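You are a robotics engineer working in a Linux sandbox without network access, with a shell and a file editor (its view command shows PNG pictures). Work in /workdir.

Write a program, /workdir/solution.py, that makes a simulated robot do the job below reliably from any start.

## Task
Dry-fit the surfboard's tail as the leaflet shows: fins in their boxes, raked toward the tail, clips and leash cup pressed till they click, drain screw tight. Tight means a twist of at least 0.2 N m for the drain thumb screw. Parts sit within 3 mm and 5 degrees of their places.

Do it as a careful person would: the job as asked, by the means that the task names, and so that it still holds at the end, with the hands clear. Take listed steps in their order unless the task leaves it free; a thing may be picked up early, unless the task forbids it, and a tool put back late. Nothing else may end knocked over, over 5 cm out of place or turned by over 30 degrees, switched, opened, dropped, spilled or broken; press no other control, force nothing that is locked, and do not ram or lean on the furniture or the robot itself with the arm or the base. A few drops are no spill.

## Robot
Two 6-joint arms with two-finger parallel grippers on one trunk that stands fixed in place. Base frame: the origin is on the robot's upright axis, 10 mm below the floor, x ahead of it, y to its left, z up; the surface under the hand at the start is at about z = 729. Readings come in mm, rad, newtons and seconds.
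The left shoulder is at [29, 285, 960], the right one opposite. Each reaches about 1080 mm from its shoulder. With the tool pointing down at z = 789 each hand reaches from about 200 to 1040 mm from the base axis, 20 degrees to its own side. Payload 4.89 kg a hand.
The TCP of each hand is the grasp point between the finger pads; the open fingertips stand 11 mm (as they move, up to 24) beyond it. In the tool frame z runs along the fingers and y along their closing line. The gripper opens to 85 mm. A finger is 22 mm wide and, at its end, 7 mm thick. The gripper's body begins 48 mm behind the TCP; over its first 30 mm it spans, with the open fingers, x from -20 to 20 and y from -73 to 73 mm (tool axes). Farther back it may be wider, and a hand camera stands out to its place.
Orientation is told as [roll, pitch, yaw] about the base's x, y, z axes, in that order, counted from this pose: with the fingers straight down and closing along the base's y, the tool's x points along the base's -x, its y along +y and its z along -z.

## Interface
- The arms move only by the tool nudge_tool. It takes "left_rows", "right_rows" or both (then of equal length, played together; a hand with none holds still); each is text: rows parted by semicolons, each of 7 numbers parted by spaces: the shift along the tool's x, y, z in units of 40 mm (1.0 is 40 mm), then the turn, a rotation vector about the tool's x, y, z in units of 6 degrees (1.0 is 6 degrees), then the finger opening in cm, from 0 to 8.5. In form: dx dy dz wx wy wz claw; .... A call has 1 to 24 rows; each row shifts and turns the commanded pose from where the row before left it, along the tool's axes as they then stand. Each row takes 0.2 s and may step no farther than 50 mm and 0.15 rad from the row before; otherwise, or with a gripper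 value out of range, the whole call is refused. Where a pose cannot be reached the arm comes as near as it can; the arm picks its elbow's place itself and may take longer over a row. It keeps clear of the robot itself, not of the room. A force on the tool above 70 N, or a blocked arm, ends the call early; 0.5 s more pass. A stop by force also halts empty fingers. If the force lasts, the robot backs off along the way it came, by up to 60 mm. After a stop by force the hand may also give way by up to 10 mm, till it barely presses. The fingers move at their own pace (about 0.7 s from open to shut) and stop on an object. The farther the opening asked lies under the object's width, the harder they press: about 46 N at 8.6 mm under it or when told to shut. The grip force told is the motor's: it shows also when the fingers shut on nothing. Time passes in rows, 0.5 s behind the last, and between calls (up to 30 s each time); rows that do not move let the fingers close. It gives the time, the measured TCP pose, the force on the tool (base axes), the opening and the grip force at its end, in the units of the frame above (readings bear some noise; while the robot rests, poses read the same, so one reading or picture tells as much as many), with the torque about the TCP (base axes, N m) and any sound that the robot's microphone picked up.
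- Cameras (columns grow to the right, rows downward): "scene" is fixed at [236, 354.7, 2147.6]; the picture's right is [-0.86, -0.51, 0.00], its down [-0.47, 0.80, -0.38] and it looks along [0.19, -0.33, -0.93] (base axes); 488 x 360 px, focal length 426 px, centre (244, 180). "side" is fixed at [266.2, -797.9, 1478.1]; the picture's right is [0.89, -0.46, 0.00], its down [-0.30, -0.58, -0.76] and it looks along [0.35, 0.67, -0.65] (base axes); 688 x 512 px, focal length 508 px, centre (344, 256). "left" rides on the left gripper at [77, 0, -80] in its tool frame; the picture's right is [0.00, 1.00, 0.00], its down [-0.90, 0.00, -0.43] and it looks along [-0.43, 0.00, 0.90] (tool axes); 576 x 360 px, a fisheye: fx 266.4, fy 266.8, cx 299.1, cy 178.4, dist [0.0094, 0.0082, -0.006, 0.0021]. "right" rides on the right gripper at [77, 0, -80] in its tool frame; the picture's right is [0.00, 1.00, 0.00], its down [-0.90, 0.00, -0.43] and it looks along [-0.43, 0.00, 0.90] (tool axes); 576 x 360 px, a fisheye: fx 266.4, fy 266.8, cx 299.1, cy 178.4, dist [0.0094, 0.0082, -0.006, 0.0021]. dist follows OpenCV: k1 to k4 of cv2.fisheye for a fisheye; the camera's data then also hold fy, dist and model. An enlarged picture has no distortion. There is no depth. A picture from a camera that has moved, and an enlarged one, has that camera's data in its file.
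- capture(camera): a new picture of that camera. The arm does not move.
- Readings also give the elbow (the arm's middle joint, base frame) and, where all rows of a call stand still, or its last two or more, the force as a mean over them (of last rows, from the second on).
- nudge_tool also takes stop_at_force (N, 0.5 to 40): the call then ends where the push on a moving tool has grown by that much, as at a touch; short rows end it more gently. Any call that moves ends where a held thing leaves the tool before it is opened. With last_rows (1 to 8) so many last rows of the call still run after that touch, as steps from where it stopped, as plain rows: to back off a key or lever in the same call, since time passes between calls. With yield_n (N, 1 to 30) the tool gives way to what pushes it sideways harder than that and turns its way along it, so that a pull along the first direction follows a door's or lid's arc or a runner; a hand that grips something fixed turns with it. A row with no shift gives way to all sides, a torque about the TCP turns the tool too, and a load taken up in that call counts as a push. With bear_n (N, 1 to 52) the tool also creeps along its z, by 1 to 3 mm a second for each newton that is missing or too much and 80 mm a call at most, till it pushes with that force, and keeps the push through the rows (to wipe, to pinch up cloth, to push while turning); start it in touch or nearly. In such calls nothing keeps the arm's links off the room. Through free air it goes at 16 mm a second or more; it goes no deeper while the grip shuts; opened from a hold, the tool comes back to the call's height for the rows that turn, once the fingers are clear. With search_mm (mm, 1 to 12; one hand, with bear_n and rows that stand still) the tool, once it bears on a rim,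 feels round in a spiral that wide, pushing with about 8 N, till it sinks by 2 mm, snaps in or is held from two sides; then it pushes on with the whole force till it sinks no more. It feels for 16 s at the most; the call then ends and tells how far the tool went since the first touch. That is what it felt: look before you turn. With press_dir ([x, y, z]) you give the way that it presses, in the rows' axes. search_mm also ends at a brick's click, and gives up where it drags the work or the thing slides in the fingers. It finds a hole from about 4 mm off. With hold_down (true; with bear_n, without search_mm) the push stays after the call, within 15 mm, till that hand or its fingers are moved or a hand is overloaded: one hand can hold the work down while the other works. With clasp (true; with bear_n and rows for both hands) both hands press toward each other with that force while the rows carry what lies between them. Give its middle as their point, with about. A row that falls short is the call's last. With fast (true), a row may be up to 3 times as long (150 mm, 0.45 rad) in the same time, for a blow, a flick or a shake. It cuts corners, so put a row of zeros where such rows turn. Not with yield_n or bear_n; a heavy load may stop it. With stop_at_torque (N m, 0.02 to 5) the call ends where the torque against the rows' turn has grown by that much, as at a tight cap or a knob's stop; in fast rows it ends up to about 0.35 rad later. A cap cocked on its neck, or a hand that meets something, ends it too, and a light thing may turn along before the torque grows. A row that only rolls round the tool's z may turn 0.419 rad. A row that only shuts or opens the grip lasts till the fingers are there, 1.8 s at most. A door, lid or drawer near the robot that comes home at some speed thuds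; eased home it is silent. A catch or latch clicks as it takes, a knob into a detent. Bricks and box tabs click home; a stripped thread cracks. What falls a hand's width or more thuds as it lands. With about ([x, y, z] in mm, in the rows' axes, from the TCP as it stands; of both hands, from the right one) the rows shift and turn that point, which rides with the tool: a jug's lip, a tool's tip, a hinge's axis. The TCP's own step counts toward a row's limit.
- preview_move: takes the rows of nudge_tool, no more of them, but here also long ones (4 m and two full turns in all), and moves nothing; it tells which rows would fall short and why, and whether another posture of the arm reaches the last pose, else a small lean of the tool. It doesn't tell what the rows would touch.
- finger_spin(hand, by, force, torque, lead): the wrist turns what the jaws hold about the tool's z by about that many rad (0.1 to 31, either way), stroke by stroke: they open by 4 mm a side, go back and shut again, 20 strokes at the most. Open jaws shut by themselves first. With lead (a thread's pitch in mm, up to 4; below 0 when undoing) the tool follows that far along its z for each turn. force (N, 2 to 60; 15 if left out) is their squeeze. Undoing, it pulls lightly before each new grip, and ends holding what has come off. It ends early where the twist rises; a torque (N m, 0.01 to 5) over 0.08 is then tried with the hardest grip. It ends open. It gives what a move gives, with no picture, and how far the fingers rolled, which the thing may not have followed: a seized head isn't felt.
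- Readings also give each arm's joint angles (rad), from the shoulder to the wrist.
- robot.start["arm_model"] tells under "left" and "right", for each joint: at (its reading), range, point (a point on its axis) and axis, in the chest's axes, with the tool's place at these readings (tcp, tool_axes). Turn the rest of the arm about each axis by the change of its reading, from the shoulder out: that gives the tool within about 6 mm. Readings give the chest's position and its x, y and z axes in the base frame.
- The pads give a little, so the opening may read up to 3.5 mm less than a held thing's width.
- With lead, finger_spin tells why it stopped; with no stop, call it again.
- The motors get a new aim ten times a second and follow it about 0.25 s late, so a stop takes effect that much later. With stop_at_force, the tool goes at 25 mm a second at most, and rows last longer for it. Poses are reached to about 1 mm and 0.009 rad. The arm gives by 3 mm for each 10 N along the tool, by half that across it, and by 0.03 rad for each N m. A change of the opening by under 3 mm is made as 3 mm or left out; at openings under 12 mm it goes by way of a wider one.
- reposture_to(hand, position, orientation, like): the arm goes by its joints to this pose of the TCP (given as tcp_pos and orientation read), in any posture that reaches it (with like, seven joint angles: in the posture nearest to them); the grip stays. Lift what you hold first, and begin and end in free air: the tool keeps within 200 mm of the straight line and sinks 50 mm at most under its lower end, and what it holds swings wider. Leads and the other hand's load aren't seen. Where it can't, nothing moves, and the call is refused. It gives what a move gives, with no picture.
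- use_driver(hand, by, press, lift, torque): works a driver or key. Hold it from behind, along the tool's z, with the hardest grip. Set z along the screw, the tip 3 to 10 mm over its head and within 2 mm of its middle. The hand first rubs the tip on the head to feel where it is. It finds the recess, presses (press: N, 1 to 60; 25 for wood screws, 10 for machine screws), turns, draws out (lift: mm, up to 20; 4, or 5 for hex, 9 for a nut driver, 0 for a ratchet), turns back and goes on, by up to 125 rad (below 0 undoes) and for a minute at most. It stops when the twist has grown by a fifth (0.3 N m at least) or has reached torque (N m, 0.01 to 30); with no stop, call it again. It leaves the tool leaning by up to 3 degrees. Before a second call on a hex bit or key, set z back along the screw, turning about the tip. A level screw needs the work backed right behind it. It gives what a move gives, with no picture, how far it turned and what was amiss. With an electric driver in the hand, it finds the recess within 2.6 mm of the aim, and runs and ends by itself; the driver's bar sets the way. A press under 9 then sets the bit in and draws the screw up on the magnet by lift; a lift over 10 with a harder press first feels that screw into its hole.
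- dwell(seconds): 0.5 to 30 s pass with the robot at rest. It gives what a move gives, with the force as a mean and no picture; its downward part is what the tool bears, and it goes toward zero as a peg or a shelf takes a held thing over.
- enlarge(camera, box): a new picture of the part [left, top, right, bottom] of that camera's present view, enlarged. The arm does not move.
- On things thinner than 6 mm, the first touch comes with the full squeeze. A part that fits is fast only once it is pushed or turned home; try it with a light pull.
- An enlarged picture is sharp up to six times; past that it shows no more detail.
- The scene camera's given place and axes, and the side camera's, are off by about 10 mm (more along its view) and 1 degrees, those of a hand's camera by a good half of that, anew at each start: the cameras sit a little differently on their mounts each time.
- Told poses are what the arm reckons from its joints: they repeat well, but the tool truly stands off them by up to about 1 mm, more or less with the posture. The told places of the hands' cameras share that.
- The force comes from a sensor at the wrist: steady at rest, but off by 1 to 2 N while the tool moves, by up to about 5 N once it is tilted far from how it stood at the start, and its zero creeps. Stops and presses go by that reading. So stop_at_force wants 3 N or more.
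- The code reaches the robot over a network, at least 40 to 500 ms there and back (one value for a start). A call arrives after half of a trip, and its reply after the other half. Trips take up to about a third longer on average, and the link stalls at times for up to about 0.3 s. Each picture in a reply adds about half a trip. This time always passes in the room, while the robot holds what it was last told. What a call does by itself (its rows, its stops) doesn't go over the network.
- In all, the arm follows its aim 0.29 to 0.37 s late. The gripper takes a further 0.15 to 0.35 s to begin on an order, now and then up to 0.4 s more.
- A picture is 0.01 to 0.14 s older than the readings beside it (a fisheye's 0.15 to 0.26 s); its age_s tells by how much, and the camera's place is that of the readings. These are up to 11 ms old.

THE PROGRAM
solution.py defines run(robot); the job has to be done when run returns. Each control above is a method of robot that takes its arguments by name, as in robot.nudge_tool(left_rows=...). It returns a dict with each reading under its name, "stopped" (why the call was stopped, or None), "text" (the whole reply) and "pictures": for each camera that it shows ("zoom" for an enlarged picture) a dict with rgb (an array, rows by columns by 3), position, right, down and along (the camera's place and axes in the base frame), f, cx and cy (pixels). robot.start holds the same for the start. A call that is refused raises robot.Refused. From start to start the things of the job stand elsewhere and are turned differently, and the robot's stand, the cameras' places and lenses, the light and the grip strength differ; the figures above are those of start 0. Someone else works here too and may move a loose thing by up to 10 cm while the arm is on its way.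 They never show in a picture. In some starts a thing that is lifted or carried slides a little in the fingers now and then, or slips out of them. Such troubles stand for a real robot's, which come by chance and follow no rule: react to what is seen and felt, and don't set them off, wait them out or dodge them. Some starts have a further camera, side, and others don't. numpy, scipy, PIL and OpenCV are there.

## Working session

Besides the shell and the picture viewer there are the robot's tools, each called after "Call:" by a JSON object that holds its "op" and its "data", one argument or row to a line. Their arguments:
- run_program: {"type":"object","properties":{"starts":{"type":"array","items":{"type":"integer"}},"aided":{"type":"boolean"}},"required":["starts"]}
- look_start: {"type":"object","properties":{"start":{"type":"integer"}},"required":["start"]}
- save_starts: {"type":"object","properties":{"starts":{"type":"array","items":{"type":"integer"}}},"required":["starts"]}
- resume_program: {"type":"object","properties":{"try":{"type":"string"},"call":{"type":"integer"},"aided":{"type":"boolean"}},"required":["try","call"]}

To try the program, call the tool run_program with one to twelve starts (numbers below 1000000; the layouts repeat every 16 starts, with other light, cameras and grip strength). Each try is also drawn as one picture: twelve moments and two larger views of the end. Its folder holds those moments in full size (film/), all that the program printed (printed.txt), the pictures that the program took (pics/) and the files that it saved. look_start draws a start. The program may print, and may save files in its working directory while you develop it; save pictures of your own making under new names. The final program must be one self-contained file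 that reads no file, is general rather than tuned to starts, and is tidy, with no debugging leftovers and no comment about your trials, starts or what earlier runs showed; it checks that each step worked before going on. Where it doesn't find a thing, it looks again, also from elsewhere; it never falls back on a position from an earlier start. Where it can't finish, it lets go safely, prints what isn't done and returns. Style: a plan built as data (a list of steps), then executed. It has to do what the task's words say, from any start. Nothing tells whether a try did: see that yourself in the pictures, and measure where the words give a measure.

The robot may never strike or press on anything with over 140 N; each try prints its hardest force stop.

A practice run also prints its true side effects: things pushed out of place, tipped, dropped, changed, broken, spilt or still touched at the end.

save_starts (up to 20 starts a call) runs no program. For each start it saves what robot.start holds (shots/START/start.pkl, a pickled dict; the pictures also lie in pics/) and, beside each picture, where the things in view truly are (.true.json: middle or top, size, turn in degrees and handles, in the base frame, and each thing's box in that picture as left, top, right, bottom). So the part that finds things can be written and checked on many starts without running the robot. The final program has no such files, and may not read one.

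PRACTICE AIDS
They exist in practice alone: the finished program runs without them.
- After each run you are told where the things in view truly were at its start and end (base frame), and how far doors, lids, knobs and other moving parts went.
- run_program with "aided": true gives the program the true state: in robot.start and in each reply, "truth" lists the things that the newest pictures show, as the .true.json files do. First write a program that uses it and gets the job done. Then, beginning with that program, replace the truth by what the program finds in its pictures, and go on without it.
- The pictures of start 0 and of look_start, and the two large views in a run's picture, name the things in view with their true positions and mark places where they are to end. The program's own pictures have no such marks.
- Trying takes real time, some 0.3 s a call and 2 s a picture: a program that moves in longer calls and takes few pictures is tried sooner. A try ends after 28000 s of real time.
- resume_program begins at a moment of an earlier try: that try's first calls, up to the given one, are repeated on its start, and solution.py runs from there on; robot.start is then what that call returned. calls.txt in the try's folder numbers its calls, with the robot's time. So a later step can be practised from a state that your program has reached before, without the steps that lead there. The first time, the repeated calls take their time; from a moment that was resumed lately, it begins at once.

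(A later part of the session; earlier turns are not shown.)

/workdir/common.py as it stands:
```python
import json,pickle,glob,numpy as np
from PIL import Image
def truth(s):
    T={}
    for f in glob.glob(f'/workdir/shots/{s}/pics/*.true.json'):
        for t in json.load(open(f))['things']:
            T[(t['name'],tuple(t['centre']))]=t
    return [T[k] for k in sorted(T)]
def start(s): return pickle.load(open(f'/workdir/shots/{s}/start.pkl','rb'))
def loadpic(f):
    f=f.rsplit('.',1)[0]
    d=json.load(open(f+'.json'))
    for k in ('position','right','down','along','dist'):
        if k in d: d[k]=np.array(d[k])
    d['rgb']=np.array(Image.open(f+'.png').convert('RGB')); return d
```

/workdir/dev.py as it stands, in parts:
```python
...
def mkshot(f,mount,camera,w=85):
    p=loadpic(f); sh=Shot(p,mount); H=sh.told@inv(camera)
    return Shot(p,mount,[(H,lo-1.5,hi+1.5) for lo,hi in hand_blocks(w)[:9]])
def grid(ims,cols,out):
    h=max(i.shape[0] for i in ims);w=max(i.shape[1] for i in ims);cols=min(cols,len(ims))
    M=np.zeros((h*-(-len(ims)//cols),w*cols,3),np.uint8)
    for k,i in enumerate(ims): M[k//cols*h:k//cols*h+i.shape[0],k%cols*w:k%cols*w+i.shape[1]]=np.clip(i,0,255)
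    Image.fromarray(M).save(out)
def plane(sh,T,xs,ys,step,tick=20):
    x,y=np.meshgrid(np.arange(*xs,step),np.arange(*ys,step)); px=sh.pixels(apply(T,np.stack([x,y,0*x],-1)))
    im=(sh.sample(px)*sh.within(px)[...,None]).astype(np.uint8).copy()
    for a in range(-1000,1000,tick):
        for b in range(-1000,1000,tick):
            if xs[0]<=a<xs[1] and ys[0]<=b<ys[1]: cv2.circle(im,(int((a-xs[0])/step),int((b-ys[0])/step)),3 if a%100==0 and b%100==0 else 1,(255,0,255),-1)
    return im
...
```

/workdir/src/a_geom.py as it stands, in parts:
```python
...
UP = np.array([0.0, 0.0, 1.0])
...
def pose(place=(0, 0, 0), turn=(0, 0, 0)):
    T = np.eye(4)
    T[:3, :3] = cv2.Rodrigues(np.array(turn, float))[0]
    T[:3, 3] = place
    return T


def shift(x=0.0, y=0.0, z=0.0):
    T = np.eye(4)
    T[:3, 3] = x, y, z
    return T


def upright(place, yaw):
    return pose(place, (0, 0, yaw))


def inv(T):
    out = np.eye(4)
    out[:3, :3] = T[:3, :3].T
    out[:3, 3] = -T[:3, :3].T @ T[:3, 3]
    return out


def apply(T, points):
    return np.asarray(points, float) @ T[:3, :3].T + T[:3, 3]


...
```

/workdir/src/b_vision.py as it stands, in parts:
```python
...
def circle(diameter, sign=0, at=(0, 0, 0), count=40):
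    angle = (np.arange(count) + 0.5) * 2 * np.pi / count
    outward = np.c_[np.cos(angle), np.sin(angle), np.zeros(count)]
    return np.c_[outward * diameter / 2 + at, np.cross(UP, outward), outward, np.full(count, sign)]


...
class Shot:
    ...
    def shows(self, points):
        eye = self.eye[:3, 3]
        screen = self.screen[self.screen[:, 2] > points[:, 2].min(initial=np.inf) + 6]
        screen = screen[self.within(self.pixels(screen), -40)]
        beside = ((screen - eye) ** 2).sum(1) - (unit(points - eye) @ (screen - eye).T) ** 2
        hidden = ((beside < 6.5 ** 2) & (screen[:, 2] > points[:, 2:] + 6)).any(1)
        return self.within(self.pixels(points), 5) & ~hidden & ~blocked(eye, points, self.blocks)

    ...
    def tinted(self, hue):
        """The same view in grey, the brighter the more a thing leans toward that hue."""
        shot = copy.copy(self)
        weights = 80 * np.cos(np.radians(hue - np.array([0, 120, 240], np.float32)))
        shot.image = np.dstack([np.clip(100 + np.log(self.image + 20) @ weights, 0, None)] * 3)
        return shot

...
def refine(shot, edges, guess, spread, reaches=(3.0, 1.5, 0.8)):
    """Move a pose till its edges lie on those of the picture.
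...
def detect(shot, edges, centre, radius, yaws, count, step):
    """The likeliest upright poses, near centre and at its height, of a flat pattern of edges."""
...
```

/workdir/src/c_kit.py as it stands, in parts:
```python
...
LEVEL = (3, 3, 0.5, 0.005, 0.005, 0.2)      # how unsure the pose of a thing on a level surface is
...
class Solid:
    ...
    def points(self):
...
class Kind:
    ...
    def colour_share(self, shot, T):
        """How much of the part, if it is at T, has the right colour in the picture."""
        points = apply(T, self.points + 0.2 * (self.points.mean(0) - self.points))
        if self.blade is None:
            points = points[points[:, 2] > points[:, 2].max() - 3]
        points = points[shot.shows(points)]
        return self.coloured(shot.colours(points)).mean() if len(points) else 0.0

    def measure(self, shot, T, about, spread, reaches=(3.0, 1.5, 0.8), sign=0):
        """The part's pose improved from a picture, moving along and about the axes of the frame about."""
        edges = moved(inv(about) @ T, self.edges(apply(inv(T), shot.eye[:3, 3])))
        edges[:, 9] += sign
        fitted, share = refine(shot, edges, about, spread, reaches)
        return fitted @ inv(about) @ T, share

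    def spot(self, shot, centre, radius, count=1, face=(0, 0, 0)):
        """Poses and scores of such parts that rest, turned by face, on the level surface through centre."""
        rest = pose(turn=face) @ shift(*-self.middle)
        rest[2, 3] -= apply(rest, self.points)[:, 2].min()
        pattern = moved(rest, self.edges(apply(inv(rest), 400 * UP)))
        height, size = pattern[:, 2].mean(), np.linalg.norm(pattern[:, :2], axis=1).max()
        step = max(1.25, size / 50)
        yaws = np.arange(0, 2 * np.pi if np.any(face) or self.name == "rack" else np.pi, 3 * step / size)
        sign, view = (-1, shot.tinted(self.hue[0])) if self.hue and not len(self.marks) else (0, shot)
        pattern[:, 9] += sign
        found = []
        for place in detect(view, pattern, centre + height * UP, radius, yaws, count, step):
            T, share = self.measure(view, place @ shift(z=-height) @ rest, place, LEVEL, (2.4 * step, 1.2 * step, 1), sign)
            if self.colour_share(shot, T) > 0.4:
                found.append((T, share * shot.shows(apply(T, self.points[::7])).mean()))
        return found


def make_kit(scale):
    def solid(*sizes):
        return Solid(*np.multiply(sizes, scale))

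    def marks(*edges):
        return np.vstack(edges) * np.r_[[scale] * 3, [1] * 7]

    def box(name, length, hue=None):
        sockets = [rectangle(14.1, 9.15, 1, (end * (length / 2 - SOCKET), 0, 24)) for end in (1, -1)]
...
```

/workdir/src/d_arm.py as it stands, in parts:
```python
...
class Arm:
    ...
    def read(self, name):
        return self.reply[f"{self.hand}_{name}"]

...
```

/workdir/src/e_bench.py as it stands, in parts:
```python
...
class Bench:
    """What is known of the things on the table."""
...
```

View /workdir/v/m.png

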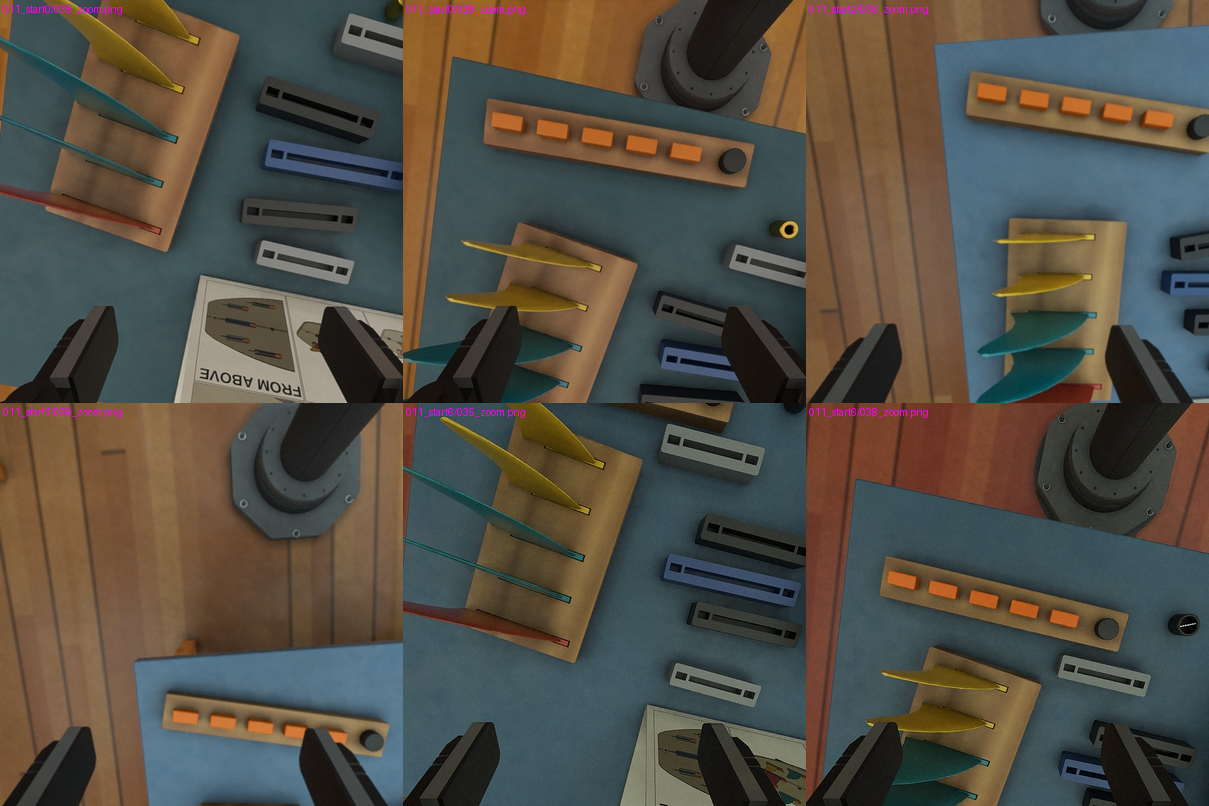

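```bash
cd /workdir && python3 - <<'E'
import re
s=open('src/c_kit.py').read()
old=s[s.index("        yaws = np.arange(0, 2 * np.pi if np.any(face)"):s.index("def make_kit")]
new='''        sign, view = (-1, shot.tinted(self.hue[0])) if self.hue and not len(self.marks) else (0, shot)
        pattern[:, 9] += sign
        places = detect(view, pattern, centre + height * UP, radius, np.arange(0, np.pi, 3 * step / size), count, step)
        if np.any(face) or self.name == "rack":
            places += [place @ pose(turn=np.pi * UP) for place in places]
        found = []
        for place in places:
            T, share = self.measure(view, place @ shift(z=-height) @ rest, place, LEVEL, (2.4 * step, 1.2 * step, 1), sign)
            if self.colour_share(shot, T) > 0.4:
                found.append((T, share * shot.shows(apply(T, self.points[::7])).mean()))
        return found


'''
s=s.replace(old,new)
open('src/c_kit.py','w').write(s)
E
python3 t_stock.py
```

```text
0 21 [] clip 1.00/1, clip 0.78/0, clip 1.00/0, clip 1.00/1, clip 1.00/1, collar 0.86/1, cup 0.96/0, keel 1.00/2, large f 1.00/2, large f 1.00/2, long bo 0.95/1, medium  1.00/1, medium  0.98/2, rack 0.67/0, screw 0.95/0, short b 0.91/2, short b 0.92/2, small f 1.00/2, small f 1.00/2
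2 20 ['small fin', 'large fin', 'keel', 'rack'] clip 1.00/2, clip 1.00/2, clip 1.00/1, clip 1.00/1, clip 1.00/1, collar 0.98/1, cup 0.87/0, long bo 1.00/1, medium  1.00/2, medium  0.97/1, screw 1.00/0, short b 0.95/2, short b 0.96/1
3 22 [] clip 0.72/0, clip 1.00/1, clip 1.00/2, clip 1.00/2, clip 1.00/1, collar 0.81/3, cup 0.98/0, keel 1.00/1, large f 1.00/2, large f 1.00/1, long bo 1.00/1, medium  0.99/1, medium  0.99/1, rack 0.60/0, screw 1.00/0, short b 0.90/3, short b 0.94/1, small f 1.00/2, small f 1.00/2
6 22 [] clip 1.00/1, clip 0.72/1, clip 0.94/1, clip 1.00/0, clip 1.00/1, collar 0.97/1, cup 0.98/0, keel 1.00/211, large f 1.00/59, large f 1.00/77, long bo 0.98/1, medium  0.99/2, medium  1.00/1, rack 0.66/0, screw 1.00/0, short b 0.93/2, short b 0.93/2, small f 1.00/165, small f 1.00/118
13 19 [] clip 1.00/1, clip 1.00/1, clip 1.00/1, clip 1.00/1, clip 1.00/1, collar 0.86/1, cup 0.96/0, keel 1.00/1, large f 1.00/0, large f 1.00/0, long bo 0.97/1, medium  0.94/1, medium  0.98/1, rack 0.73/0, screw 1.00/0, short b 0.95/1, short b 0.89/1, small f 1.00/1, small f 1.00/0
15 21 [] clip 1.00/2, clip 1.00/1, clip 1.00/1, clip 1.00/1, clip 0.88/1, collar 0.95/1, cup 0.98/0, keel 1.00/2, large f 1.00/2, large f 1.00/2, long bo 0.98/0, medium  0.97/1, medium  0.90/1, rack 0.82/0, screw 1.00/0, short b 0.86/1, short b 0.93/1, small f 1.00/1, small f 1.00/1
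```

```bash
cd /workdir && cat > t_rack.py <<'E'
exec(open('/workdir/dev.py').read())
A=pickle.load(open('sv.pkl','rb'))
ims=[]
for st,D in A.items():
    b=Bench(D['board'],D['scale']); k=b.kit['rack']
    t=[t for t in truth(st) if t['name']=='keel fin'][0]; kk=b.kit['keel']
    R=upright(t['centre'],np.radians(t['yaw']))@shift(*-kk.middle)@shift(0,104*b.scale); R[2,3]=b.table
    for i,a in enumerate(D['sv'][2:]):
        sh=mkshot(*a)
        v=sh.shows(apply(R,k.points[::7])).mean()
        if v<.4: continue
        T,q=k.measure(sh,R,R,LEVEL,(7,3.5,1)); F=R@pose(turn=np.pi*UP); T2,q2=k.measure(sh,F,F,LEVEL,(7,3.5,1))
        print(st,i,'vis %.2f'%v,'%.2f %.2f'%(q,q2),'marks %.2f %.2f'%(refine(sh,k.marks,T,LEVEL,(2,1))[1],refine(sh,k.marks,T2,LEVEL,(2,1))[1]))
        if v>.7 and len(ims)<4:
            im=plane(sh,T@shift(z=k.high[2]),(-90,90),(-140,140),.4,1000)
            for p in k.marks: cv2.circle(im,(int((p[0]+90)/.4),int((p[1]+140)/.4)),1,(255,0,255),-1)
            ims.append(im)
grid(ims,4,'v/m.png')
E
python3 t_rack.py
```

```text
0 1 vis 0.97 0.62 0.54 marks 1.00 0.32
0 2 vis 0.58 0.79 0.67 marks 1.00 0.00
2 0 vis 0.51 0.84 0.61 marks 0.80 0.00
2 1 vis 0.90 0.70 0.44 marks 0.80 0.08
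3 0 vis 0.93 0.60 0.39 marks 1.00 0.10
3 1 vis 1.00 0.66 0.29 marks 1.00 0.28
6 1 vis 1.00 0.56 0.51 marks 1.00 0.32
6 2 vis 0.73 0.70 0.55 marks 0.42 0.07
13 1 vis 0.99 0.74 0.18 marks 1.00 0.24
13 2 vis 0.50 0.58 0.53 marks 0.40 0.00
15 1 vis 1.00 0.82 0.58 marks 1.00 0.16
15 2 vis 0.58 0.81 0.53 marks 1.00 0.27
```

View /workdir/v/m.png

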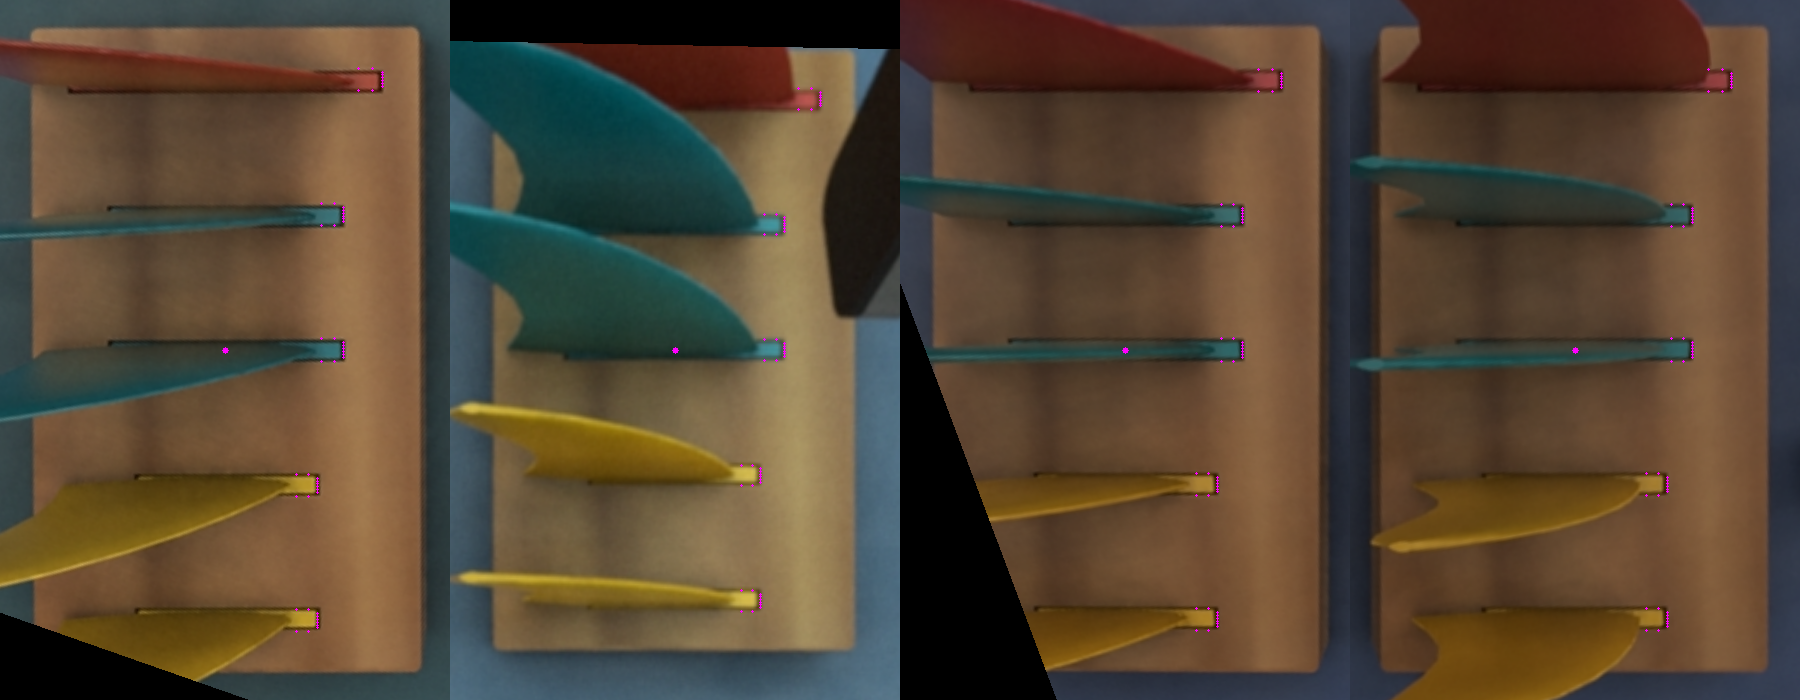

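```bash
cd /workdir && python3 - <<'E'
s=open('src/c_kit.py').read()
old='''        fitted, share = refine(shot, edges, about, spread, reaches)
        return fitted @ inv(about) @ T, share
'''
new='''        fitted, share = refine(shot, edges, about, spread, reaches)
        T = fitted @ inv(about) @ T
        if self.name == "rack":     # the fins hide much of its outline, but not the ends of its slots
            share = refine(shot, self.marks, T, spread, (2, 1))[1]
        return T, share
'''
assert old in s
s=s.replace(old,new)
open('src/c_kit.py','w').write(s)
E
python3 t_stock.py; python3 - <<'E'
import pickle
d=pickle.load(open('/workdir/shots/0/start.pkl','rb'))
print([k for k in d]); print(d['text'][:1500])
E
cat runs/015_start0/printed.txt | tail -30
```

```text
0 21 [] clip 1.00/1, clip 0.78/0, clip 1.00/0, clip 1.00/1, clip 1.00/1, collar 0.86/1, cup 0.96/0, keel 1.00/2, large f 1.00/2, large f 1.00/2, long bo 0.95/1, medium  1.00/1, medium  0.98/2, rack 0.98/0, screw 0.95/0, short b 0.91/2, short b 0.92/2, small f 1.00/2, small f 1.00/2
2 21 [] clip 1.00/2, clip 1.00/2, clip 1.00/1, clip 1.00/1, clip 1.00/1, collar 0.98/1, cup 0.87/0, keel 1.00/11, large f 1.00/11, large f 1.00/11, long bo 1.00/1, medium  1.00/2, medium  0.97/1, rack 0.74/0, screw 1.00/0, short b 0.95/2, short b 0.96/1, small f 1.00/10, small f 1.00/10
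3 21 [] clip 0.72/0, clip 1.00/1, clip 1.00/2, clip 1.00/2, clip 1.00/1, collar 0.81/3, cup 0.98/0, keel 1.00/1, large f 1.00/2, large f 1.00/1, long bo 1.00/1, medium  0.99/1, medium  0.99/1, rack 1.00/0, screw 1.00/0, short b 0.90/3, short b 0.94/1, small f 1.00/2, small f 1.00/2
6 21 [] clip 1.00/1, clip 0.72/1, clip 0.94/1, clip 1.00/0, clip 1.00/1, collar 0.97/1, cup 0.98/0, keel 1.00/2, large f 1.00/3, large f 1.00/2, long bo 0.98/1, medium  0.99/2, medium  1.00/1, rack 1.00/0, screw 1.00/0, short b 0.93/2, short b 0.93/2, small f 1.00/4, small f 1.00/3
13 22 [] clip 1.00/1, clip 1.00/1, clip 1.00/1, clip 1.00/1, clip 1.00/1, collar 0.86/1, cup 0.96/0, keel 1.00/1, large f 1.00/0, large f 1.00/0, long bo 0.97/1, medium  0.94/1, medium  0.98/1, rack 0.99/0, screw 1.00/0, short b 0.95/1, short b 0.89/1, small f 1.00/1, small f 1.00/0
15 22 [] clip 1.00/2, clip 1.00/1, clip 1.00/1, clip 1.00/1, clip 0.88/1, collar 0.95/1, cup 0.98/0, keel 1.00/2, large f 1.00/2, large f 1.00/2, long bo 0.98/0, medium  0.97/1, medium  0.90/1, rack 1.00/0, screw 1.00/0, short b 0.86/1, short b 0.93/1, small f 1.00/1, small f 1.00/1
['stopped', 'text', 't', 'left_tcp_pos', 'left_orientation', 'left_contact_force', 'left_wrist_torque', 'left_width', 'left_grasp_force', 'left_joint angles', 'left_elbow', 'right_tcp_pos', 'right_orientation', 'right_contact_force', 'right_wrist_torque', 'right_width', 'right_grasp_force', 'right_joint angles', 'right_elbow', 'chest position', 'chest axes', 'pictures', 'arm_model']
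t: 0.0
left_tcp_pos: [614.4, 156.9, 1036.7]
left_orientation: [0.0, 0.0, 0.002]
left_contact_force: [0.0, 0.0, 0.0]
left_wrist_torque: [0.0, 0.0, 0.0]
left_width: 85.1
left_grasp_force: 0.0
left_joint angles: [0.223, 0.281, 0.0, 1.52, 1.801, 1.571, 0.225]
left_elbow: [173.0, 387.0, 1368.1]
right_tcp_pos: [554.3, -348.0, 1017.1]
right_orientation: [0.002, 0.0, 0.0]
right_contact_force: [0.0, 0.0, 0.0]
right_wrist_torque: [0.0, 0.0, 0.0]
right_width: 85.1
right_grasp_force: 0.1
right_joint angles: [-0.129, 0.023, 0.0, 1.874, 1.897, 1.569, -0.127]
right_elbow: [71.0, -414.1, 1385.0]
chest position: [0.1, 0.2, 960.2]
chest axes: [[1.0, 0.0005, 0.0], [-0.0005, 1.0, 0.0], [0.0, 0.0, 1.0]]
```

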